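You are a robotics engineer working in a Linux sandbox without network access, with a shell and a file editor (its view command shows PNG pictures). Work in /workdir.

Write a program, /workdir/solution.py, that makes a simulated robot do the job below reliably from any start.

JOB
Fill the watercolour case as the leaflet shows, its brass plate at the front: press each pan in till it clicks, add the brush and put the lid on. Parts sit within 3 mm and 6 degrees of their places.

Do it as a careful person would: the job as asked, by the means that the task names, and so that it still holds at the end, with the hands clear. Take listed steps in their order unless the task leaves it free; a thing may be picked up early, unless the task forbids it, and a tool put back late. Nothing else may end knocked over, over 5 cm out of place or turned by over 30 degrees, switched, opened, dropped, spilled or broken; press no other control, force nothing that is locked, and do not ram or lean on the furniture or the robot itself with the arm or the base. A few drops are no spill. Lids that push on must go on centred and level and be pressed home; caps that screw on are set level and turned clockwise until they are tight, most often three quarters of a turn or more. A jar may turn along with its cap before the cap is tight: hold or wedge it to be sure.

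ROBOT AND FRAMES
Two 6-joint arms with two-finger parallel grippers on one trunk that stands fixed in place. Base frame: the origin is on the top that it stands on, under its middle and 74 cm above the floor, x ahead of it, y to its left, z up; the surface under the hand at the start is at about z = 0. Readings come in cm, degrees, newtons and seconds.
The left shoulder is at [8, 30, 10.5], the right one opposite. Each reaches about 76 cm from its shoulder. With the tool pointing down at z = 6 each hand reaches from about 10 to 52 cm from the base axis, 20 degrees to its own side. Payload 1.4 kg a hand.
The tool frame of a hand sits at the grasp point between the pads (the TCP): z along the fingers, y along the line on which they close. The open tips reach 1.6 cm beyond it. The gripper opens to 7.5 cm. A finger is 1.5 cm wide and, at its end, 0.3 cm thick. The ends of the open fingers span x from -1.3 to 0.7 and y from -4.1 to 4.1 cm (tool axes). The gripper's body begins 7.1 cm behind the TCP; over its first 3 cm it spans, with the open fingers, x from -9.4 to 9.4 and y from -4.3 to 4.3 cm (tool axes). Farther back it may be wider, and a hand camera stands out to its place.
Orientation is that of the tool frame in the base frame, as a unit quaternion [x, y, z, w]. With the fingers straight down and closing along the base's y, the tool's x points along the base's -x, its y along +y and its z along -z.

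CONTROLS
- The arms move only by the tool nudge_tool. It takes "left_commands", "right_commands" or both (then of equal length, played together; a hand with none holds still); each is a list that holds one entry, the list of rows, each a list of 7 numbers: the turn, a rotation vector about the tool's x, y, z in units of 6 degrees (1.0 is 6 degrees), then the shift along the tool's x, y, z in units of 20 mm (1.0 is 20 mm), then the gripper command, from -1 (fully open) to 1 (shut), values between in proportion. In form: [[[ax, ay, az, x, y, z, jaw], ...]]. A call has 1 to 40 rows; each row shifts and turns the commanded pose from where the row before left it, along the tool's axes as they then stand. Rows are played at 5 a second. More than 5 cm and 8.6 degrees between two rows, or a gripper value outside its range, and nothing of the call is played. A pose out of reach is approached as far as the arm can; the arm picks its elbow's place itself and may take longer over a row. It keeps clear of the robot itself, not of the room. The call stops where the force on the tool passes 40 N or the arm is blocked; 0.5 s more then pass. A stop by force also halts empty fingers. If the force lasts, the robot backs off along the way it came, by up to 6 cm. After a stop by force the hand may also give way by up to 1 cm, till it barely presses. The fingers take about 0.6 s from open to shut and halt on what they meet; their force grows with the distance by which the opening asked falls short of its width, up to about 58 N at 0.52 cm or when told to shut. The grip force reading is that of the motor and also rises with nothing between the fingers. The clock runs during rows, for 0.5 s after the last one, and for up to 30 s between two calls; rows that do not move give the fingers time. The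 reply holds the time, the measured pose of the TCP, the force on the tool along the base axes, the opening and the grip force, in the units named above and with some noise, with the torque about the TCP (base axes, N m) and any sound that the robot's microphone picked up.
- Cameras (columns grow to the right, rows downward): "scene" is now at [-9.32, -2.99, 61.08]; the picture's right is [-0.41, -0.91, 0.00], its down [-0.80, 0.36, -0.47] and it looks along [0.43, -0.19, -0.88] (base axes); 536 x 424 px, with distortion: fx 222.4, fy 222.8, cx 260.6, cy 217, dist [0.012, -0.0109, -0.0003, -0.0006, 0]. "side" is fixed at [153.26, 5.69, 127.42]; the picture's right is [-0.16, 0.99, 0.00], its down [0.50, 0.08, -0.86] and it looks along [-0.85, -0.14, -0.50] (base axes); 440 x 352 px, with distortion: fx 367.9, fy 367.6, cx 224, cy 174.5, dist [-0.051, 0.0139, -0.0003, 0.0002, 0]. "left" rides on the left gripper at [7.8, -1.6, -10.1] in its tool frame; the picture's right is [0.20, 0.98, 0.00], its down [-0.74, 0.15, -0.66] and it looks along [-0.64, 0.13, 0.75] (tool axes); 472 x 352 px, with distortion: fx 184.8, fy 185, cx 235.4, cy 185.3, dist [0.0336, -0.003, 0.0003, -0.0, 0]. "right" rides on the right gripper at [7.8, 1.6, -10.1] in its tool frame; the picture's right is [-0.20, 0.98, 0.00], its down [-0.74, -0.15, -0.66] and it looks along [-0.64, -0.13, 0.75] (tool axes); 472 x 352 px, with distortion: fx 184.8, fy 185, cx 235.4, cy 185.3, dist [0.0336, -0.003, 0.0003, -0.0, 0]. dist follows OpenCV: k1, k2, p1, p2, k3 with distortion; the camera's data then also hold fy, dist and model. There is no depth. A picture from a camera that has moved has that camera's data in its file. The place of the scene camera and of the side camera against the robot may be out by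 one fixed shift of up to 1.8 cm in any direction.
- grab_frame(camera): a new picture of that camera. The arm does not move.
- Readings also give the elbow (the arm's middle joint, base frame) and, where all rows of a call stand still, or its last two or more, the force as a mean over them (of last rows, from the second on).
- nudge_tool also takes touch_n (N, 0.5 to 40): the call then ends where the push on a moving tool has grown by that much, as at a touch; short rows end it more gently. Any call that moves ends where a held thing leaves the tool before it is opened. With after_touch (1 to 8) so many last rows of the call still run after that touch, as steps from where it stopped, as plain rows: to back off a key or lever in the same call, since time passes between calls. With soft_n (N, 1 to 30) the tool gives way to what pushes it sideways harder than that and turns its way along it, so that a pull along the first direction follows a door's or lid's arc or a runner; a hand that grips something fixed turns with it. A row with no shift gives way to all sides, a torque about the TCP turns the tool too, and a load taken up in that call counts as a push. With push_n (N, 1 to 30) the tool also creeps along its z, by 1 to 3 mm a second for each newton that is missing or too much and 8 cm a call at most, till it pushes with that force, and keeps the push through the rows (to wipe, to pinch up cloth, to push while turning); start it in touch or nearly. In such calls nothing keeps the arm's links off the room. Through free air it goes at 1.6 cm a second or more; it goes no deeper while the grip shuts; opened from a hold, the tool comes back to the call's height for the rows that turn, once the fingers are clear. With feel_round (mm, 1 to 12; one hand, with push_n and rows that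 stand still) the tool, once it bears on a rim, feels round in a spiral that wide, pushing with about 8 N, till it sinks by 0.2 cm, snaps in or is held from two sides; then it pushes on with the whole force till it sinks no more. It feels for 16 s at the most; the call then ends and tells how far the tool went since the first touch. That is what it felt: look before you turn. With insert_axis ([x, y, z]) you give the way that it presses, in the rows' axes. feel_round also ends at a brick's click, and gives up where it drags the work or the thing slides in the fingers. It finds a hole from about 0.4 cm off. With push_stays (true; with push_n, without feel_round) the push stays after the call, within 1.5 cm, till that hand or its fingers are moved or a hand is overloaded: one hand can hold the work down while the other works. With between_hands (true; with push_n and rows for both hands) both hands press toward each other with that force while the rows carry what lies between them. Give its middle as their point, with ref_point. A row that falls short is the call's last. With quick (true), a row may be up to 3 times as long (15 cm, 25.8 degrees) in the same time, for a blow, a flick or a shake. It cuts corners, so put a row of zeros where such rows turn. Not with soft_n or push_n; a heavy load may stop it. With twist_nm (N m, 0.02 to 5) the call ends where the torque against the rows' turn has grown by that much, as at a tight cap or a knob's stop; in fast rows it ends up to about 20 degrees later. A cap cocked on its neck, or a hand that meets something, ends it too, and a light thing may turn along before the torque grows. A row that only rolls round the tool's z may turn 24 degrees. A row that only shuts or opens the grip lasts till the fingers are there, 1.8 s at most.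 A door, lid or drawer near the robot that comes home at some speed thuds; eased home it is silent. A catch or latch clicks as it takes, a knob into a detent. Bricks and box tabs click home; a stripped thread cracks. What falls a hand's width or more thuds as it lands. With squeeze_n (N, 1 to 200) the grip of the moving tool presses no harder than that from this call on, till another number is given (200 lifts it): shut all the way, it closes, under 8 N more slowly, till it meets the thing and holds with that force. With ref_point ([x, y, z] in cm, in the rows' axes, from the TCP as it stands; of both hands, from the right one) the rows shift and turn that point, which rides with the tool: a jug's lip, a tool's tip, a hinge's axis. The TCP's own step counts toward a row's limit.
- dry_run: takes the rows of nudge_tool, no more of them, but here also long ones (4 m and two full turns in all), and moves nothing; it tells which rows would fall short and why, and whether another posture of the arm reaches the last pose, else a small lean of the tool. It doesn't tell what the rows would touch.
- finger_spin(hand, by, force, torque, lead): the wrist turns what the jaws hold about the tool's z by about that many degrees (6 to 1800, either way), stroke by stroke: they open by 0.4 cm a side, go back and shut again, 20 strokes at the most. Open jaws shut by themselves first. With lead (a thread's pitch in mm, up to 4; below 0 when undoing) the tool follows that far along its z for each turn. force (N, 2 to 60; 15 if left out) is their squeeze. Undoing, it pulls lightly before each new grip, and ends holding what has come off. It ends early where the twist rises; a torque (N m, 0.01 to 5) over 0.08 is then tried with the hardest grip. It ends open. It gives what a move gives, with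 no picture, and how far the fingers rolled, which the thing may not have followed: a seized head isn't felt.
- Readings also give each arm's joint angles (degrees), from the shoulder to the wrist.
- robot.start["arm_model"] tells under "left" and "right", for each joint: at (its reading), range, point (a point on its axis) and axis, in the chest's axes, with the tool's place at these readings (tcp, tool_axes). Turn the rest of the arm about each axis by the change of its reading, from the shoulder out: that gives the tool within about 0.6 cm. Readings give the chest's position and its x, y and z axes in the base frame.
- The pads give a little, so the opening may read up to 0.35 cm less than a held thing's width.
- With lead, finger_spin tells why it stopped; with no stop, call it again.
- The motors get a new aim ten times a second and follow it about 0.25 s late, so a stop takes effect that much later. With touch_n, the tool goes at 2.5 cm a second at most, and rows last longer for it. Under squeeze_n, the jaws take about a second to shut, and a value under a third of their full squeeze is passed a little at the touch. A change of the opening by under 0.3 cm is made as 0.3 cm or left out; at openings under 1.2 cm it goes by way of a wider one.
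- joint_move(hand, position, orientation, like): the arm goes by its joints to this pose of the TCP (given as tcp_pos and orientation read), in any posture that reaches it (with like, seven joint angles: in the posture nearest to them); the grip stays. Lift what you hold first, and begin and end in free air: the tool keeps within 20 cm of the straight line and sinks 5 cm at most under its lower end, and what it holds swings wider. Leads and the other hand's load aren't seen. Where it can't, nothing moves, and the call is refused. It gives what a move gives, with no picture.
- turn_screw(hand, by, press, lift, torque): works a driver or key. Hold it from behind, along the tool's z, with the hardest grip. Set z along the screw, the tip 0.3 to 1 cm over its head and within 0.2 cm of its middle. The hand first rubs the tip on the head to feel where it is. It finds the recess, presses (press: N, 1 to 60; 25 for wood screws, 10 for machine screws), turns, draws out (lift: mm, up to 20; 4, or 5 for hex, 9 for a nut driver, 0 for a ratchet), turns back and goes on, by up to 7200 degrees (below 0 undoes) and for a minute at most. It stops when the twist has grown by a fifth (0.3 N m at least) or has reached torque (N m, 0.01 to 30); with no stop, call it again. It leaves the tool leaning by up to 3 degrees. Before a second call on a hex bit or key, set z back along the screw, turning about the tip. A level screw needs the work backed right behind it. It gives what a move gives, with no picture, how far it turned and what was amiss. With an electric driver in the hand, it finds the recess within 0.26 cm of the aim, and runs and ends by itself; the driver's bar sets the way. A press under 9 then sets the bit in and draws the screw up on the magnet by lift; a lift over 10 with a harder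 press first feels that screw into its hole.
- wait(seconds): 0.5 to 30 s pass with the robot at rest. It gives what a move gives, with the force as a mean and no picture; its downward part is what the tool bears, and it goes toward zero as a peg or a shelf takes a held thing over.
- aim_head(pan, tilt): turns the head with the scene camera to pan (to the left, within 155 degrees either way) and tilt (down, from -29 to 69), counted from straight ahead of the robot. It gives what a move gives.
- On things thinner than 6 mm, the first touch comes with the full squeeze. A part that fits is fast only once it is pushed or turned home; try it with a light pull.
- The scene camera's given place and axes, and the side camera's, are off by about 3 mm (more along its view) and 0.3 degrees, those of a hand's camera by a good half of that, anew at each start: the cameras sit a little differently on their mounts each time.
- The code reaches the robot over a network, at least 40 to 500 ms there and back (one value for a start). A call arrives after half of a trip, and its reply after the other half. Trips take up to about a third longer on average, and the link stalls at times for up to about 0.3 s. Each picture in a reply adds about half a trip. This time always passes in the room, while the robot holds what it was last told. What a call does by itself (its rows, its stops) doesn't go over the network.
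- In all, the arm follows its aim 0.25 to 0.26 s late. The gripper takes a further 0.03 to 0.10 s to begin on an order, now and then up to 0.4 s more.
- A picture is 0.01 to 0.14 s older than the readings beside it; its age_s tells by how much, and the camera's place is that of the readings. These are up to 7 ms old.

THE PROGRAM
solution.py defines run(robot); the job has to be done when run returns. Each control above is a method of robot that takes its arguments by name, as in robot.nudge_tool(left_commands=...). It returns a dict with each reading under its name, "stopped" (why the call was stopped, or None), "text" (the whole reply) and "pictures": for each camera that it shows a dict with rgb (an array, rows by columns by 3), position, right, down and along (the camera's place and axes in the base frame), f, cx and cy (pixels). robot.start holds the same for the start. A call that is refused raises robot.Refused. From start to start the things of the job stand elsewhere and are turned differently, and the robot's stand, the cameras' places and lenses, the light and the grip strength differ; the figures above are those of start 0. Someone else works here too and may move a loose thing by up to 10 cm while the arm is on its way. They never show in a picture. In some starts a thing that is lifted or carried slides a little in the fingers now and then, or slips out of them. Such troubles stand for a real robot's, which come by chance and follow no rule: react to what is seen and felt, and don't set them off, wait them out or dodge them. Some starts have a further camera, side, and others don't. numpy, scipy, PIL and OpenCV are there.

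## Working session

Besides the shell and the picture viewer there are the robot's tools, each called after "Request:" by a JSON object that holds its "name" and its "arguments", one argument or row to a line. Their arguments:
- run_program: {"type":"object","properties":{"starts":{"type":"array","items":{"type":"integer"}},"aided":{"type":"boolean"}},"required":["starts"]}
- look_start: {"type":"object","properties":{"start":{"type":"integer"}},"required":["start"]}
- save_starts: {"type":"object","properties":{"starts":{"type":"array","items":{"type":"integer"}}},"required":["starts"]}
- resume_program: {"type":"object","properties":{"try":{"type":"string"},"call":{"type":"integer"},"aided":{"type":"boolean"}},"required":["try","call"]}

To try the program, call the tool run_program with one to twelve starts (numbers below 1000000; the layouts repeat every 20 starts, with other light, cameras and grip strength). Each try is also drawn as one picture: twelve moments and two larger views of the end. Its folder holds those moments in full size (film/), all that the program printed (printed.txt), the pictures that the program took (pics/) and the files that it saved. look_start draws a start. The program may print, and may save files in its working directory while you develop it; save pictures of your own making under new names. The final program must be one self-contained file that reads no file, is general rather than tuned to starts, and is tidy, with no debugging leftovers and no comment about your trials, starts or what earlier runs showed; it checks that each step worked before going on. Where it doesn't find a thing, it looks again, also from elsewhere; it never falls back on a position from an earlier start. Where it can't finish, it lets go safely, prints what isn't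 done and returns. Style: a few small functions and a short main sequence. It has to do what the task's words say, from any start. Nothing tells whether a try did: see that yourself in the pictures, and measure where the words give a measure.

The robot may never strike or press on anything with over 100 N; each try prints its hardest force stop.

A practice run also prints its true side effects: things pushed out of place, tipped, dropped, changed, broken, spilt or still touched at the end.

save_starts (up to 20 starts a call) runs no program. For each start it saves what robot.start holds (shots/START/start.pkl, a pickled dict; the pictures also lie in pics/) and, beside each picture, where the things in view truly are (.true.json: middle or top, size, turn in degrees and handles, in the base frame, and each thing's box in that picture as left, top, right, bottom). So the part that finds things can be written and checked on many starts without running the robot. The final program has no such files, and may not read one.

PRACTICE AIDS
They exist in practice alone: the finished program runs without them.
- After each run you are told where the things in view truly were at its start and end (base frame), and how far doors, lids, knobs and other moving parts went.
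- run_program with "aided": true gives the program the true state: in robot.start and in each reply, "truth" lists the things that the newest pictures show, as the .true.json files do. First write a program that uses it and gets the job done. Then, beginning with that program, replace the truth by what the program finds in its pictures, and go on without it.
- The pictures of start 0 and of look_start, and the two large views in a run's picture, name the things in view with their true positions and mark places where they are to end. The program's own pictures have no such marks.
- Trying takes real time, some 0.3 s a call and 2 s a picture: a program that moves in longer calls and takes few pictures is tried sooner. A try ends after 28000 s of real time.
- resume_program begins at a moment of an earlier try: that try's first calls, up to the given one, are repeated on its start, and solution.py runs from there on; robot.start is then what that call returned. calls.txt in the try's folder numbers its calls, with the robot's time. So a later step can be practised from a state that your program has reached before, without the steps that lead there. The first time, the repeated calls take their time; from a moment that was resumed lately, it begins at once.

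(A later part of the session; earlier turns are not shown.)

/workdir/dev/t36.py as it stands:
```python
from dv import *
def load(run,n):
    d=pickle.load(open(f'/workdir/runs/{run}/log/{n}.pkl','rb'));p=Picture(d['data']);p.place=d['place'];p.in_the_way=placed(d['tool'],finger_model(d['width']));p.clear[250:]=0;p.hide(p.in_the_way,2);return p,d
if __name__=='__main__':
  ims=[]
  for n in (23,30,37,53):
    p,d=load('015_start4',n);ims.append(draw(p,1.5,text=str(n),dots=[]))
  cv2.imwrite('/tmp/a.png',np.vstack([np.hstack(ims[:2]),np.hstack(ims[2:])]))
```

```bash
cd /workdir && cat src/b_mod.py src/b_vis.py src/b_w_find.py; cat dev/hook.py; cat dev/fault.py
```

```text
# ---------------------------------------------------------------- what the things look like

TABLE, WOOD, BEECH, DARK = (185, 158, 120), (135, 85, 55), (200, 125, 65), (60, 60, 60)
STEEL, DULL, PLASTIC, LIT_PLASTIC = (190, 188, 183), (110, 108, 105), (191, 185, 174), (225, 220, 208)
LACQUER, HAIR = (155, 42, 45), (110, 70, 35)
PAINTS = {"white": (245, 236, 216), "yellow": (246, 203, 55), "orange": (237, 120, 48), "red": (189, 46, 46),
          "pink": (255, 152, 180), "purple": (122, 80, 158), "blue": (56, 85, 156), "teal": (48, 151, 139),
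          "green": (85, 160, 60), "brown": (117, 73, 48), "grey": (138, 135, 127), "black": (50, 48, 46)}
PAN_WIDTH, PAN_LENGTH, PAN_HEIGHT = 3.0, 4.4, 1.9
PAN_MIDDLE = shift(z=PAN_HEIGHT / 2)
FLOOR, PLATE, CRADLE, WALL = 1.2, 1.7, 2.65, 3.8   # heights in the case; the brush's axis lies at CRADLE
PITCH = 3.8      # between the pockets of a row, and from the middle to each row
LIP = .5         # the lid reaches this far down into the case
BOARD, RESTS = .9, 2.2   # heights of the boards that the parts lie on, and of the brush's axis


def block(x, y, z, colour):
    return np.array(list(itertools.product(x, y, z)), float), colour


def both(half):
    return -half, half


def placed(where, solids):
    return [(apply(where, corners), colour) for corners, colour in solids]


def frame(x, y, thickness, height, colour):
    return [solid for s in (-1, 1) for solid in (block(both(x), ((y - thickness) * s, y * s), (0, height), colour),
                                                 block(((x - thickness) * s, x * s), both(y), (0, height), colour))]


def pan_model(colour, lying=False):
    """While a pan stands upright, its foot and the sides of its rim are in shadow and barely show."""
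    foot, rim, plastic = (.04, 1.55, LIT_PLASTIC) if lying else (.15, 1.73, PLASTIC)
    paint = tuple(.85 * value for value in PAINTS[colour])   # in the hand's shade
    layers = (foot, (0, .8), plastic), (0, (.8, rim), paint), (0, (rim, 1.75), plastic), (.15, (1.75, PAN_HEIGHT), paint)
    return [block(both(PAN_WIDTH / 2 - inset), both(PAN_LENGTH / 2 - inset), *layer) for inset, *layer in layers]


def pocket(colour):
    """Where the leaflet puts a pan. The case's x runs along it and its y to the back, away from the brass plate."""
    row, column = divmod(list(PAINTS).index(colour), 6)
    return shift((column - 2.5) * PITCH, PITCH * (1 - 2 * row), FLOOR)


def case_model(seated=(), shaded=False):
    sheet, x, y = (FLOOR + .1, PLATE), 1.54, 2.24
    steel = DULL if shaded or len(seated) == len(PAINTS) else STEEL   # pans, lid and hand shade it
    solids = frame(12.5, 8.8, .78, WALL, WOOD)
    solids += [block(both(12.5), both(8.8), (0, sheet[0]), WOOD), block(both(11.7), both(PITCH - y), sheet, steel)]
    solids += [block((i * PITCH - PITCH / 2 + x, i * PITCH + PITCH / 2 - x), both(8), sheet, steel) for i in range(-2, 3)]
    for s in (-1, 1):
        solids += [block(both(11.72), ((PITCH + y) * s, 8.02 * s), sheet, steel),
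                   block(((2.5 * PITCH + x) * s, 11.72 * s), both(8.02), sheet, steel)]
    return solids + [solid for colour in seated for solid in placed(pocket(colour), pan_model(colour)[1:])]


def lid_model():
    """What shows of the clear lid: its lip and its knob."""
    knob = [block(both(r), both(.414 * r), z, BEECH) for r, z in ((1, (.8, 2.05)), (1.4, (2.05, 3.5)))]
    return frame(11.65, 7.92, .42, LIP, BEECH) + [solid for k in range(4) for solid in placed(turn("Z", 45 * k), knob)]


def brush_model():
    """x points to the bristles."""
    radii = [(-9.59, .31), (-2.39, .55), (4.57, .5), (7.08, .36), (7.79, .45), (9.31, .05)]
    return [(np.array([(x, i * r, j * r * .4) for x, r in ends for i in (-1, 1) for j in (-1, 1)]), colour)
            for *ends, colour in zip(radii, radii[1:], (LACQUER, LACQUER, STEEL, HAIR, HAIR))]


def finger_model(gap):
    """The two fingertips, then the two roots, in the tool frame."""
    levels = [(1.47, -.48, .67, .26), (-1.6, -3.0, .71, .78), (-6.8, -5.2, 2.1, 2.0)]  # z, least x, most x, thickness
    return [(np.array([(level[i], side * (gap / 2 + j * level[3]), level[0])
                       for i in (1, 2) for j in (0, 1) for level in levels[k:k + 2]]), DARK)
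            for k in (0, 1) for side in (-1, 1)]


# ---------------------------------------------------------------- fitting models to pictures

EDGES = np.array([(i, j) for i, j in itertools.combinations(range(8), 2) if i ^ j in (1, 2, 4)])
FACES = np.array([[0, 1, 2], [4, 5, 6], [0, 1, 4], [2, 3, 6], [0, 2, 4], [1, 3, 5]])  # the top comes last
SHADES = np.array([.62, .62, .62, .62, .62, 1])
SHADED = WOOD, BEECH, STEEL, DULL, DARK, LACQUER, HAIR   # the sides of a pan look no darker than its top
CONTRAST = np.float32([[2, -2, 0], [0, -1.5, 1.5], [1 / 3, 1 / 3, 1 / 3]]).T / 130


def camera_pose(data):
    axes = np.array([data["right"], data["down"], data["along"]]).T
    return pose(data["position"], Rotation.from_matrix(axes).as_matrix())


def sample(image, pixels):
    pixels = pixels.astype(np.float32)
    return cv2.remap(image, pixels[..., 0], pixels[..., 1], cv2.INTER_LINEAR)


def tones(rgb):
    """Redness, yellowness and brightness, on a log scale."""
    return np.log(np.asarray(rgb, float) + 20) @ np.array([[1, -1, 0], [0, 1, -1], [1 / 3] * 3]).T


def alike(rgb, colour):
    wanted = tones(colour)
    spread = .06 + .16 * norm(wanted[:2])
    return np.exp(-np.square((tones(rgb) - wanted) / [spread, spread, .3]).sum(-1) / 2)


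class Picture:
    """An undistorted picture with its colours balanced on the wooden top, and its camera's pose."""

    def __init__(self, data):
        self.lens = np.array([[data["f"], 0, data["cx"]], [0, data.get("fy", data["f"]), data["cy"]], [0, 0, 1.0]])
        distortion = np.array(data.get("dist", np.zeros(5)), float)
        self.rgb = cv2.undistort(np.float32(data["rgb"]), self.lens, distortion)
        for _ in range(3):
            coarse = self.rgb[::4, ::4].reshape(-1, 3)
            wooden = alike(coarse, TABLE)
            self.rgb *= TABLE / np.median(coarse[wooden >= np.quantile(wooden, .75)], axis=0)
        inside = cv2.undistort(np.ones(self.rgb.shape[:2], np.uint8), self.lens, distortion)
        self.clear = cv2.erode(inside, np.ones((9, 9)), borderValue=0)
        self.place = camera_pose(data)
        self.in_the_way = []

    def project(self, points):
        seen = apply(inv(self.place), points) @ self.lens.T
        return seen[..., :2] / np.maximum(seen[..., 2:], .1)

    def rays(self, pixels):
        return np.dstack([pixels, np.ones(pixels.shape[:2])]) @ (self.place[:3, :3] @ inv(self.lens)).T

    def hide(self, solids, margin):
        """Leaves the pixels that the solids cover out of all fits."""
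        covered = np.zeros_like(self.clear)
        for corners, _ in solids:
            cv2.fillConvexPoly(covered, cv2.convexHull(np.int32(self.project(corners).round())), 1)
        self.clear[cv2.dilate(covered, np.ones((2 * margin + 1,) * 2)) > 0] = 0

    def render(self, solids, pixels):
        """Depth and colour that the solids would show at these pixels."""
        rays = self.rays(pixels).reshape(-1, 3).astype(np.float32)
        u, v = pixels.reshape(-1, 2).T.copy()
        depth, colours = np.full(len(rays), 1e3), np.full((len(rays), 3), TABLE, np.float32)
        for corners, colour in solids:
            outline = self.project(corners)
            low, high = outline.min(0), outline.max(0)
            near = np.flatnonzero((u > low[0]) & (u < high[0]) & (v > low[1]) & (v < high[1]))
            a, b, c = corners[FACES.T]
            normals = np.cross(b - a, c - a)
            normals *= np.sign(((a - corners.mean(0)) * normals).sum(1))[:, None]
            slopes = normals @ rays[near].T + 1e-12
            meets = ((a - self.place[:3, 3]) * normals).sum(1)[:, None] / slopes
            entries = np.where(slopes < 0, meets, 0)
            entry = entries.max(0)
            hit = (entry < np.where(slopes > 0, meets, 1e3).min(0)) & (entry < depth[near])
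            depth[near[hit]] = entry[hit]
            colours[near[hit]] = SHADES[entries[:, hit].argmax(0), None] * colour if colour in SHADED else colour
        return depth.reshape(pixels.shape[:2]), colours.reshape(*pixels.shape[:2], 3)

    def mismatch(self, solids):
        """How unlike the picture is to these solids on the bare top."""
        pixels = np.dstack(np.meshgrid(*(np.arange(2., size, 4) for size in self.clear.shape[::-1])))
        difference = (self.render(solids, pixels)[1] - sample(self.rgb, pixels)) @ CONTRAST
        return np.sum(np.minimum(norm(difference, axis=2), 1) * sample(self.clear, pixels))


def edge_points(solids, spacing):
    ends = np.concatenate([corners[EDGES] for corners, _ in solids])
    spans = ends[:, 1] - ends[:, 0]
    counts = (norm(spans, axis=1) / spacing).astype(int)
    which = np.repeat(np.arange(len(ends)), counts)
    share = (np.concatenate([np.arange(count) for count in counts]) + .5) / counts[which]
    return ends[which, 0] + share[:, None] * spans[which], spans[which]


def match_edges(picture, solids, around, reach, spacing):
    """For points on the visible edges: how well the picture matches at each half pixel across the edge."""
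    points, spans = edge_points(solids, spacing)
    pixels = picture.project(points)
    along = picture.project(points + .01 * spans) - pixels
    along /= norm(along, axis=1, keepdims=True) + 1e-9
    across = along[:, ::-1] * [1, -1]
    scene = solids + around + picture.in_the_way

    def strip(keep, steps):
        return pixels[keep, None] + np.asarray(steps)[:, None] * across[keep, None]

    keep = np.flatnonzero(sample(picture.clear, pixels[None])[0])
    if len(keep):
        depth, colours = picture.render(scene, strip(keep, [-.1, .1]))
        visible = depth.min(1) > apply(inv(picture.place), points[keep])[:, 2] - .1
        keep = keep[visible & (norm((colours[:, 0] - colours[:, 1]) @ CONTRAST, axis=1) > .25)]
    if len(keep) < 12:
        return None
    window = np.hanning(21)[1:-1]
    model = ndimage.gaussian_filter1d(picture.render(scene, strip(keep, np.arange(-4.75, 5, .5)))[1], 2, axis=1)
    model = np.diff(model @ CONTRAST, axis=1) * window[:, None]
    line = strip(keep, np.arange(-4.75 - reach, 5 + reach, .5))
    seen = sum(sample(picture.rgb, line + k * along[keep, None]) for k in (-1, 0, 1)) @ CONTRAST / 3
    seen = np.lib.stride_tricks.sliding_window_view(np.diff(seen, axis=1), len(window), axis=1)
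    size = norm(model, axis=(1, 2))[:, None] + 1e-6
    response = np.einsum("nsck,nkc->ns", seen, model) / size
    likeness = response / (np.sqrt(np.einsum("nsck,k->ns", seen ** 2, window)) + .15 * size)
    return points[keep], across[keep], response, likeness


def nearest_peaks(response, likeness, expected, width):
    """Where each edge point is seen, near where it is expected, and with what weight."""
    steps = (np.arange(1, response.shape[1] - 1) - (response.shape[1] - 1) / 2) / 2
    before, here, after = response[:, :-2], response[:, 1:-1], response[:, 2:]
    merit = (here > before) * (here >= after) * np.clip(likeness[:, 1:-1] - .2, 0, 1)
    best = np.arange(len(here)), (merit * np.exp(-((steps - expected[:, None]) / width) ** 2 / 4.5)).argmax(1)
    found = steps[best[1]] + np.clip((before - after)[best] / np.minimum((before - 2 * here + after)[best], -1e-9), -1, 1) / 4
    return found, merit[best] / (1 + ((found - expected) / width) ** 2) ** 2


def fit(picture, guess, solids, play, off=.6, around=()):
    """The pose at which the solids match the picture, and the share of their edges that then do.

    play says how far the guess may be out: three turns and three shifts, in the thing's own axes.
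    The edges are sought up to off cm from where the guess puts them.
    """
    scale = picture.lens[0, 0] / norm(guess[:3, 3] - picture.place[:3, 3])
    spacing = np.clip(np.ptp(np.vstack([corners for corners, _ in solids])) / 8, 1.6, 3) / scale
    change, prior, share = np.zeros(6), np.diag(1 / np.square(play)), 0
    for reach in (int(np.clip(off * scale, 5, 20)), 4, 3):
        start, current = change, guess @ twist(change)
        matched = match_edges(picture, placed(current, solids), list(around), reach, spacing)
        if matched is None:
            return current, 0
        points, across, response, likeness = matched
        own, pixels = apply(inv(current), points), picture.project(points)

        def moved(trial):
            return ((picture.project(apply(guess @ twist(trial), own)) - pixels) * across).sum(1)

        slopes = np.stack([moved(start + step) * 1e3 for step in np.eye(6) * 1e-3], 1)
        expected = np.zeros(len(points))
        if reach > 4:   # first slide the thing level to where most edges match
            slides = np.mgrid[-1.4:1.4:37j, -1.4:1.4:37j].reshape(2, -1).T @ (inv(level(guess)) @ guess)[:2, :3]
            shifts = off * slides @ slopes[:, 3:].T
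            columns = np.clip(np.rint(2 * (shifts + reach)).astype(int), -1, 4 * reach + 1)
            merits = np.pad(np.maximum(likeness, 0), ((0, 0), (0, 1)))
            expected = shifts[merits[np.arange(len(points)), columns].sum(1).argmax()]
        for width in (4, 3, 2, 1.5, 1) if reach > 4 else (1.5, 1, .8, .8):
            found, weight = nearest_peaks(response, likeness, expected, width)
            change = change + np.linalg.solve(slopes.T @ (slopes * weight[:, None]) + prior,
                                              slopes.T @ (weight * (found - moved(change))) - prior @ change)
            expected = moved(change)
        share = np.mean(weight > .15)
    return guess @ twist(change), share


# ---------------------------------------------------------------- finding things

CELL = 1 / 3   # of the views from above in which things are looked for


def patches(picture, colour, shape, centre, radius):
    """Where a level rectangle (length, width, border, height) of this colour may be: (score, pose), best first."""
    length, width, border, height = shape
    span = np.arange(-round(length / 2 / CELL) - 12, round(length / 2 / CELL) + 13) * CELL
    steps = np.arange(-radius + span[0], radius + span[-1], CELL)
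    grid = np.dstack(np.meshgrid(centre[0] + steps, centre[1] + steps, height))
    pixels = picture.project(grid)
    valid = np.float64(sample(picture.clear, pixels))
    found = alike(sample(picture.rgb, pixels), colour) * valid
    yaws, scores = np.arange(0, 180, min(10, 100 / length)), []
    for yaw in yaws:
        own = abs(apply(turn("Z", -yaw), np.dstack(np.meshgrid(span, span, 0))))
        inside = np.minimum(length / 2 - own[..., 0], width / 2 - own[..., 1])
        inside = np.minimum(inside, border - inside)
        means = [cv2.filter2D(found, -1, mask / mask.sum()) / np.maximum(cv2.filter2D(valid, -1, mask / mask.sum()), .6)
                 for mask in (np.clip(inside / CELL + .5, 0, 1), (inside < -.4) & (inside > -1.4))]
        scores.append(means[0] - means[1])
    best = np.max(scores, 0) * (norm(grid[..., :2] - centre[:2], axis=2) < radius)
    peaks = np.argwhere((best > .12) & (best == ndimage.maximum_filter(best, 9)))
    return sorted(((best[i, j], flat(*grid[i, j], yaws[np.argmax([score[i, j] for score in scores])])) for i, j in peaks),
                  key=lambda patch: -patch[0])


def best(fits, least):
    where, share = max(fits, key=lambda found: found[1], default=(None, 0))
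    return where if share > least else None


def best_fit(picture, guesses, solids, play, off, least):
    return best([fit(picture, guess, solids, play, off) for guess in guesses], least)


def brass_first(picture, case):
    """The case's pose, turned round if the yellower of its two long walls is at the back."""
    strip = np.dstack(np.meshgrid(np.linspace(-2, 2, 9), [-8.3, -8.6], WALL))
    turned = [case, case @ turn("Z", 180)]
    pixels = [picture.project(apply(where, strip)) for where in turned]
    front, back = (np.median(tones(sample(picture.rgb, p)) @ [-1, 1, 0] * sample(picture.clear, p)) for p in pixels)
    return turned[int(back > front)] if max(front, back) > .1 else None


def find_case(picture, near, radius, solids):
    rings, play = patches(picture, WOOD, (25.4, 18, 1.4, 3), near, radius)[:3], (2, 2, 4, 2, 2, 1)
    guesses = [where @ flat(0, 0, -3, yaw) for _, where in rings for yaw in (0, 180)]
    case = best_fit(picture, guesses, solids, play, 2, .25)
    case = None if case is None else brass_first(picture, case)
    return None if case is None else best_fit(picture, [case], solids, play, .6, .45)


def find_lid(picture, near, radius):
    guesses = [where @ flat(0, 0, -3.2, yaw) for height in (BOARD, WALL)
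               for _, where in patches(picture, BEECH, (2.8, 2.8, 9, height + 3.2), near, radius)[:2] for yaw in range(0, 180, 12)]
    lid = best_fit(picture, guesses, lid_model(), (2, 2, 6, 1, 1, 1), 1.5, .25)
    return None if lid is None else best_fit(picture, [lid], lid_model(), (2, 2, 2, 1, 1, 1), .6, .45)


def find_brush(picture, near, radius):
    guesses = [where @ turn("Z", yaw) @ shift(x) for _, where in patches(picture, LACQUER, (14, 1, 9, RESTS), near, radius)[:2]
               for yaw in (0, 180) for x in (-1.5, .5, 2.5, 4.5)]
    return best_fit(picture, guesses, brush_model(), (.1, 2, 4, 1.5, 1, .6), 1.5, .45)


def pan_guesses(picture, near, radius, colour, least, roll=0):
    """Where a pan may be by its colour alone, the likeliest place first. Upside down, every pan looks white."""
    paint, width = PAINTS["white" if roll == 180 else colour], 1.5 if abs(roll) == 90 else 2.7
    found = patches(picture, paint, (4.1, width, 9, BOARD + PAN_HEIGHT + .5 * bool(roll)), near, radius)
    return [where @ inv(PAN_MIDDLE) @ turn("ZY", (90, roll)) @ inv(PAN_MIDDLE) for score, where in found[:5] if score > least]


def fit_pan(picture, pan, colour, around):
    if not toppled(pan):
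        return fit(picture, pan, pan_model(colour), (4, 4, 6, 1, 1, .8), 1.1, around)
    for off in (1.1, .6):
        pan, share = fit(picture, pan, pan_model(colour, True), (4, 10, 8, 1, 1, 1), off, around)
    return pan, share



# ======== dev hooks
import sys,pickle,os,time,traceback
np.set_printoptions(precision=2,suppress=True,linewidth=200,legacy='1.25')
def xyzy(T): return 'None' if T is None else '[%.2f %.2f %.2f | %.1f t%.1f]'%(*T[:3,3],yaw_of(T),tilt_of(T))
class Spy:
    def __init__(s,r): s.r=r;s.start=r.start;s.truth={t['name']:t for t in r.start.get('truth',[])};s.Refused=r.Refused;s.n=0;s.t=0;s.f=open('trace.txt','w',buffering=1)
    def __getattr__(s,k):
        def f(**a):
            r=getattr(s.r,k)(**a);s.n+=1;s.last=r;s.t=r.get('time_s',s.t)
            for t in r.get('truth',[]) or []: s.truth[t['name']]=t
            if k=='nudge_tool':
                h='left' if 'left_commands' in a else 'right';rows=a[h+'_commands'][0]
                ex=[l for l in r['text'].split('\n') if not l.startswith(('left_','right_','chest','head','time_s','stops so far','right joints','left joints','hardest'))]
                s.f.write(f"{s.n} t{r['time_s']} {h} n{len(rows)} { {k:v for k,v in a.items() if 'commands' not in k} or ''} p{r[h+'_tcp_pos']} F{r[h+'_contact_force']} g{r[h+'_finger_gap']} {ex or ''}\n")
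            return r
        return f
SPY=[None];DEPTH=[0];BENCH=[None]
def say(*a): SPY[0].f.write('  '*DEPTH[0]+'# '+' '.join(map(str,a))+'\n')
def tru(n):
    t=[v for k,v in SPY[0].truth.items() if n in k]
    return (t[0]['centre'],t[0]['yaw'],t[0]['tilt']) if t else ''
CUR=['']
def rel(n):
    t=[v for k,v in SPY[0].truth.items() if n in k];c=SPY[0].truth.get('watercolour case')
    return (apply(inv(flat(*c['centre'][:2],0,c['yaw'])),t[0]['centre']),wrap(t[0]['yaw']-c['yaw']),t[0]['tilt']) if t and c else ''
def finally_truth(name,a):
    if name in("brush_offset","add_pan","fit_in",'bring_pan_near','press_with_fingertips','add_brush','add_lid'): say('truth',name,CUR[0],tru(CUR[0]),'rel',rel(CUR[0]))
def wrapfn(name):
    f=globals()[name]
    def g(*a,**k):
        say('>',name,SPY[0].n,*[x if isinstance(x,(str,int)) else xyzy(x) for x in a if isinstance(x,(str,int)) or getattr(x,'shape',0)==(4,4)])
        if name in('add_pan','add_brush','add_lid') and not DEPTH[0]:
            b=a[0];st={k:v for k,v in vars(b).items() if k not in('robot','left','right')}
            for h in('left','right'): st[h]={k:v for k,v in vars(getattr(b,h)).items() if k!='robot'};pass
            pickle.dump(st,open(f'state{SPY[0].n}.pkl','wb'))
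        if name.startswith('add_'): CUR[0]=a[1]+' w' if name=='add_pan' else name[4:]
        DEPTH[0]+=1
        try: r=f(*a,**k)
        except Trouble as e: say('TROUBLE',name,e);finally_truth(name,a);raise
        finally: DEPTH[0]-=1
        finally_truth(name,a)
        if r is not None or name.startswith('find'): say('<',name,xyzy(r) if r is None or getattr(r,'shape',0)==(4,4) else r)
        return r
    g.__name__=name;globals()[name]=g
for n in 'get_bearings shift_case better_place take_pan bring_pan_near fit_in press_with_fingertips drag_pan approach_pan slide_brush brush_offset lid_is_home add_pan take_brush add_brush add_lid let_go take_lid roll_pan'.split():
    if n in globals(): wrapfn(n)
_fit=fit;QUIET=[0];PICS=[]
def fit(picture,guess,solids,*a,**k):
    T,q=_fit(picture,guess,solids,*a,**k)
    if not QUIET[0]: say('fit',len(solids),'q%.2f'%q,xyzy(T),'d',untwist(inv(guess)@T))
    return T,q
def quiet(name):
    f=globals()[name]
    def g(*a,**k):
        QUIET[0]+=1
        try: r=f(*a,**k)
        finally: QUIET[0]-=1
        say(name,xyzy(r))
        return r
    globals()[name]=g
for n in('find_case','find_lid','find_brush'): quiet(n)
_look=Arm.look
def look(self):
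    p=_look(self);d=SPY[0].last['pictures'][self.hand]
    os.makedirs('log',exist_ok=True);pickle.dump(dict(data=d,place=p.place,tool=self.tool(),width=self.width,held=self.held,case=BENCH[0].case,seated=list(BENCH[0].seated),truth=dict(SPY[0].truth)),open(f'log/{SPY[0].n}.pkl','wb'))
    say('look',SPY[0].n,self.hand,xyzy(self.tool()),'off',self.offsets);return p
Arm.look=look
_move=Arm.move;MOVES=[]
def move(self,*t,**k):
    q0=self.joints(self.reading);a0=self.joints(self.aim);sag=0
    try: _move(self,*t,**k)
    finally:
        MOVES.append((SPY[0].n,self.hand,k.get('free',True),q0,a0,self.joints(t[-1])-self.offsets,self.joints(self.aim),self.joints(self.reading),sag))
        say('miss',(self.tool()-t[-1])[:3,3]) if k.get('step',1)<3 else None
Arm.move=move
_init=Bench.__init__
def init(self,robot): _init(self,robot);BENCH[0]=self
Bench.__init__=init
_run=run
def run(robot):
    SPY[0]=Spy(robot);t0=time.process_time()
    try: (globals().get('experiment') or _run)(SPY[0])
    except Exception: print(traceback.format_exc()[-900:]);say(traceback.format_exc())
    pickle.dump(MOVES,open('moves.pkl','wb'));say('END cpu',round(time.process_time()-t0))

# ======== injected faults (development only)
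RNG=[None];ARMED=[0]
def rng():
    if RNG[0] is None: RNG[0]=np.random.default_rng(int(abs(sum(SPY[0].start['pictures']['scene']['position']))*1000)+SEED)
    return RNG[0]
SEED=2;P_TOPPLE=.6;P_DROP={'pan':.3,'brush':.3,'lid':.3};P_RIM=.1;RIM=[None]
_att=attempt
def attempt(step,bench,*c):
    kind=step.__name__[4:];ARMED[0]=rng().random()<P_DROP.get(kind,0)
    RIM[0]=shift(*(.75*np.array([[1,0],[-1,0],[0,1],[0,-1],[.8,.8],[-.8,.8]][rng().integers(6)]))) if kind=='pan' and not ARMED[0] and rng().random()<P_RIM else None
    return _att(step,bench,*c)
_send=Arm.send
def send(self,rows,options):
    if ARMED[0] and self.held is not None and self.gap==0 and len(rows)>6 and np.abs(np.array(rows)[:,3:5]).sum()>3:
        ARMED[0]=0;k=rng().integers(1,len(rows)+1);_send(self,rows[:k],options);key=self.hand+'_commands'
        if ' w' in CUR[0] and rng().random()<P_TOPPLE:
            self.aim=self.reading;t=max((shift(z=2.5)@self.tool()@turn('Y',s) for s in(-55,55)),key=self.slack)
            with suppress(Trouble): self.move(t,step=3)
        self.robot.nudge_tool(**{key:[[[0]*6+[1-2*min(self.width+.5,7.5)/7.5]]*4]})
        self.note(self.robot.nudge_tool(**{key:[[[0]*6+[1]]*4]}));self.held=None;self.aim=self.reading
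        self.robot.grab_frame(camera='scene');say('INJECT drop',CUR[0],xyzy(self.tool()),tru(CUR[0]),'rel',rel(CUR[0]))
        raise Trouble('injected drop')
    _send(self,rows,options)
Arm.send=send
_sh=Bench.sight_held
def sight_held(self,*a):
    _sh(self,*a)
    if RIM[0] is not None and not self.mishaps and self.right.tool()[2,3]<7.1: self.right.held=self.right.held@RIM[0];say('INJECT rim',RIM[0][:2,3])
Bench.sight_held=sight_held
```

```bash
cd /workdir && grep -l "heard: pop" runs/*/trace.txt; for r in 023_start46 023_start54 023_start52; do echo == $r; grep -n -B14 -A4 "heard: pop" runs/$r/trace.txt | cut -c1-210 | head -60; done
```

```text
runs/016_start10/trace.txt
runs/016_start12/trace.txt
runs/016_start16/trace.txt
runs/020_start45/trace.txt
runs/023_start46/trace.txt
runs/023_start52/trace.txt
runs/023_start54/trace.txt
== 023_start46
972-414 t726.7 right n6  p[30.06, 13.56, 8.24] F[-2.2, -3.5, -2.1] g4.3 
973-    # miss [0.08 0.07 0.03]
974-415 t728.5 right n5  p[29.43, -1.53, 7.73] F[3.8, 3.6, -0.2] g4.3 
975-416 t731.7 right n12  p[29.41, -1.33, 10.56] F[-0.2, 2.1, 2.0] g4.3 
976-417 t733.3 right n4  p[29.4, -1.33, 10.56] F[-0.1, 1.6, 2.3] g4.8 
977-418 t735.4 right n4  p[29.4, -1.34, 10.59] F[0.5, 1.0, 2.5] g0.0 
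978-    # INJECT drop blue w [29.38 -1.65 10.69 | -110.4 t99.7] ([28.0, 1.1, 1.9], -85.0, 0) rel (array([-19.4,  -2. ,   1.9]), 5.0, 0)
979-    # TROUBLE fit_in injected drop
980-    # truth fit_in blue w ([28.0, 1.1, 1.9], -85.0, 0) rel (array([-19.4,  -2. ,   1.9]), 5.0, 0)
981-  # TROUBLE add_pan injected drop
982-  # truth add_pan blue w ([28.0, 1.1, 1.9], -85.0, 0) rel (array([-19.4,  -2. ,   1.9]), 5.0, 0)
983-# > let_go 419
984-420 t736.8 right n1  p[29.39, -1.34, 10.6] F[-0.3, 2.1, 1.9] g1.2 
985-# > add_pan 420 blue
986:421 t742.4 right n24  p[25.49, -52.33, 10.73] F[-2.4, 2.0, -1.0] g1.2 ['heard: pop']
987-  # find_case [30.27 -18.14 0.02 | -89.2 t0.4]
988-  # > take_pan 422 blue [-0.17 0.00 2.69 | 180.0 t174.0]
989-    # > approach_pan 422 blue [-0.17 0.00 2.69 | 180.0 t174.0]
990-423 t749.5 right n23  p[28.22, 1.29, 7.53] F[0.5, 0.1, 1.9] g5.8 
== 023_start54
604-253 t442.2 right n3  p[30.99, -29.1, 4.44] F[1.8, 0.9, 9.6] g5.83 ['the right forearm leant on something, up to 4 N']
605-      # miss [0.21 0.08 0.7 ]
606-254 t443.7 right n3  p[30.95, -29.12, 4.42] F[1.2, 1.6, 10.8] g5.83 ['the right forearm leant on something, up to 6 N']
607-      # miss [0.17 0.06 0.68]
608-255 t445.1 right n3  p[30.92, -29.17, 4.33] F[1.5, 0.8, 13.5] g5.83 ['the right forearm leant on something, up to 8 N']
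609-      # miss [0.14 0.01 0.59]
610-256 t446.5 right n3  p[30.92, -29.16, 4.28] F[3.5, 1.3, 14.2] g5.8 ['the right forearm leant on something, up to 7 N']
611-      # miss [0.14 0.02 0.54]
612-257 t447.9 right n3  p[30.85, -29.2, 4.2] F[4.7, 2.6, 17.4] g5.8 ['the right forearm leant on something, up to 6 N']
613-      # miss [ 0.07 -0.02  0.46]
614-258 t449.6 right n1 {'squeeze_n': 50} p[30.56, -29.19, 3.95] F[1.4, 1.6, 15.7] g4.31 ['the right forearm leant on something, up to 5 N']
615-    # < take_pan [29.92 -29.53 3.57 | 31.7 t178.1]
616-259 t451.6 right n6  p[30.5, -29.1, 4.65] F[-0.7, 0.8, -1.4] g4.31 ['the right forearm leant on something, up to 5 N']
617-    # miss [-0.06  0.09 -3.22]
618:260 t456.0 right n18  p[24.58, -6.34, 8.25] F[2.1, 1.7, 0.1] g4.31 ['heard: pop']
619-261 t457.8 right n5  p[24.76, -6.05, 5.56] F[-0.4, -0.8, 2.1] g4.31 
620-    # miss [-0.03  0.02 -0.06]
621-262 t459.0 right n1  p[24.77, -6.09, 5.42] F[1.3, -0.6, 1.0] g5.39 
622-263 t460.8 right n5  p[24.73, -5.96, 7.74] F[-0.3, 0.1, -2.2] g5.39 
== 023_start52
737-      # fit 4 q0.71 [41.14 -21.54 1.13 | -103.7 t1.7] d [ 0.69  1.52 -1.18  0.69  0.27 -0.22]
738-      # fit 4 q0.74 [41.11 -21.61 1.09 | -103.6 t1.1] d [ 0.22  1.11 -3.57  0.5  -0.17  0.19]
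739-      # fit 4 q0.40 [38.45 -20.74 0.98 | 81.2 t1.7] d [ 0.12  1.73 -8.77  0.07  0.25  0.08]
740-281 t426.7 right n4  p[42.09, -21.03, 6.58] F[2.4, 1.8, 0.9] g5.79 
741-      # miss [-0.06  0.05  0.33]
742-      # look 282 right [41.11 -21.37 6.51 | 76.4 t174.0] off [-0.79  0.4  -0.44  3.34 -1.29  1.95]
743-      # fit 4 q0.74 [41.01 -21.95 1.21 | -104.1 t0.1] d [-0.1   0.02 -0.54  0.36 -0.02  0.12]
744-283 t428.1 right n3  p[42.07, -21.44, 5.32] F[0.1, 1.2, 1.4] g5.79 
745-      # miss [ 0.02 -0.   -0.05]
746-      # look 284 right [41.12 -21.79 5.25 | 75.9 t174.2] off [-0.79  0.4  -0.44  3.34 -1.29  1.95]
747-      # fit 4 q0.53 [40.98 -21.86 0.87 | -105.3 t0.0] d [ 0.04 -0.03 -1.16 -0.08 -0.05 -0.35]
748-    # < approach_pan [40.98 -21.86 0.87 | -105.3 t0.0]
749-285 t429.6 right n4  p[42.08, -21.3, 3.71] F[0.2, 0.5, 1.1] g5.79 
750-    # miss [0.05 0.03 0.08]
751:286 t431.1 right n1 {'squeeze_n': 50} p[42.04, -21.28, 3.66] F[-0.2, -0.4, 2.8] g4.32 ['heard: pop']
752-  # < take_pan [40.98 -21.86 0.87 | -105.3 t0.0]
753-  # > fit_in 286 [-9.50 3.80 1.20 | 0.0 t0.0]
754-287 t432.9 right n6  p[41.94, -21.29, 7.73] F[0.2, -0.7, -1.9] g4.32 
755-    # miss [-0.1  -0.01 -0.32]
```

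```bash
cd /workdir && cat dev/t72.py | head -40; cat dev/sub.py; grep -n "^# > \|^  # > \|TROUBLE\|INJECT\|truth add_pan" runs/023_start52/trace.txt | cut -c1-170 | sed -n 20,60p
```

```text
from t36 import *
import re,glob
ims=[]
for tr in sorted(glob.glob('/workdir/runs/0[12]*/trace.txt')):
    run=tr.split('/')[-2]
    if run<'018' : continue
    s=open(tr).read();i=s.find('> add_brush')
    if i<0: continue
    ns=[int(x) for x in re.findall(r'# look (\d+) right',s[i:s.find('> add_lid')])]
    n=ns[-1];p,d=load(run,n)
    case,q=fit(p,d['case'],case_model(d['seated']),(2,2,2,1,1,1),1.8)
    out=[]
    for c in PAINTS:
        T,q=fit(p,case@pocket(c),pan_model(c)[1:],(1,1,3,.4,.4,.1),.4,placed(case,case_model([k for k in PAINTS if k!=c])))
        m=untwist(inv(case@pocket(c))@T);out.append('%.1f/%.2f'%(q,norm(m[3:])))
    print(run[2:],n,' '.join(out))
    if run in('020_start45','019_start44'): ims.append(draw(p,2,dots=[]))
cv2.imwrite('/tmp/a.png',np.hstack(ims))
def sub(p,old,new):
    s=open(p).read();assert s.count(old)==1,(p,old,s.count(old));open(p,'w').write(s.replace(old,new))
def between(p,a,b,new):
    s=open(p).read();assert s.count(a)==1,(a,s.count(a));i=s.index(a);k=s.index(b,i);open(p,'w').write(s[:i]+new+s[k:])
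g,m,v,f,a,j=['/workdir/src/'+x+'.py' for x in('a_geo','b_mod','b_vis','b_w_find','c_arm','d_job')]
179:  # TROUBLE add_pan injected drop
180:  # truth add_pan white w ([44.2, -10.8, 1.4], 47.0, 168) rel (array([-19.82,   3.76,   1.4 ]), 149.0, 168)
181:# > let_go 88
183:# > add_pan 89 white
186:  # > take_pan 91 white [0.17 -0.00 2.69 | -0.0 t174.0]
205:  # > fit_in 99 [-9.50 3.80 1.20 | 0.0 t0.0]
241:  # > fit_in 115 [-9.50 3.80 1.20 | 0.0 t0.0]
276:  # > press_with_fingertips 131 white
295:  # TROUBLE add_pan the white pan did not click
296:  # truth add_pan white w ([42.3, -20.6, 2.4], 78.0, 168) rel (array([-9.83,  3.94,  2.4 ]), -180.0, 168)
297:# > let_go 140
298:# > add_pan 140 white
338:  # > take_pan 144 white [-0.17 0.00 2.69 | 180.0 t174.0]
361:  # > fit_in 154 [-9.50 3.80 1.20 | 0.0 t0.0]
398:  # > press_with_fingertips 171 white
417:  # TROUBLE add_pan the white pan did not click
418:  # truth add_pan white w ([42.2, -20.9, 2.2], -102.0, 180) rel (array([-9.52,  3.91,  2.2 ]), 0.0, 180)
419:# > let_go 180
420:# > add_pan 180 white
469:  # > take_pan 191 white [-0.17 0.00 2.69 | 180.0 t174.0]
491:  # > fit_in 200 [-9.50 3.80 1.20 | 0.0 t0.0]
521:  # > fit_in 213 [-9.50 3.80 1.20 | 0.0 t0.0]
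554:  # > press_with_fingertips 228 white
573:  # TROUBLE add_pan the white pan did not click
574:  # truth add_pan white w ([42.3, -21.0, 2.5], 78.0, 180) rel (array([-9.44,  4.02,  2.5 ]), -180.0, 180)
575:# > let_go 237
576:# > add_pan 237 white
616:  # > take_pan 241 white [-0.17 0.00 2.69 | 180.0 t174.0]
636:  # > fit_in 249 [-9.50 3.80 1.20 | 0.0 t0.0]
671:  # > press_with_fingertips 265 white
690:  # TROUBLE add_pan the white pan did not click
691:  # truth add_pan white w ([42.3, -20.9, 2.2], -102.0, 180) rel (array([-9.54,  4.  ,  2.2 ]), 0.0, 180)
692:# > let_go 274
693:# > add_pan 274 white
733:  # > take_pan 278 white [-0.17 0.00 2.69 | 180.0 t174.0]
753:  # > fit_in 286 [-9.50 3.80 1.20 | 0.0 t0.0]
793:  # > fit_in 304 [-9.50 3.80 1.20 | 0.0 t0.0]
826:  # > press_with_fingertips 319 white
845:  # TROUBLE add_pan the white pan did not click
846:  # truth add_pan white w ([42.3, -20.9, 2.2], 78.0, 180) rel (array([-9.42,  3.93,  2.2 ]), -180.0, 180)
847:# > let_go 328
```

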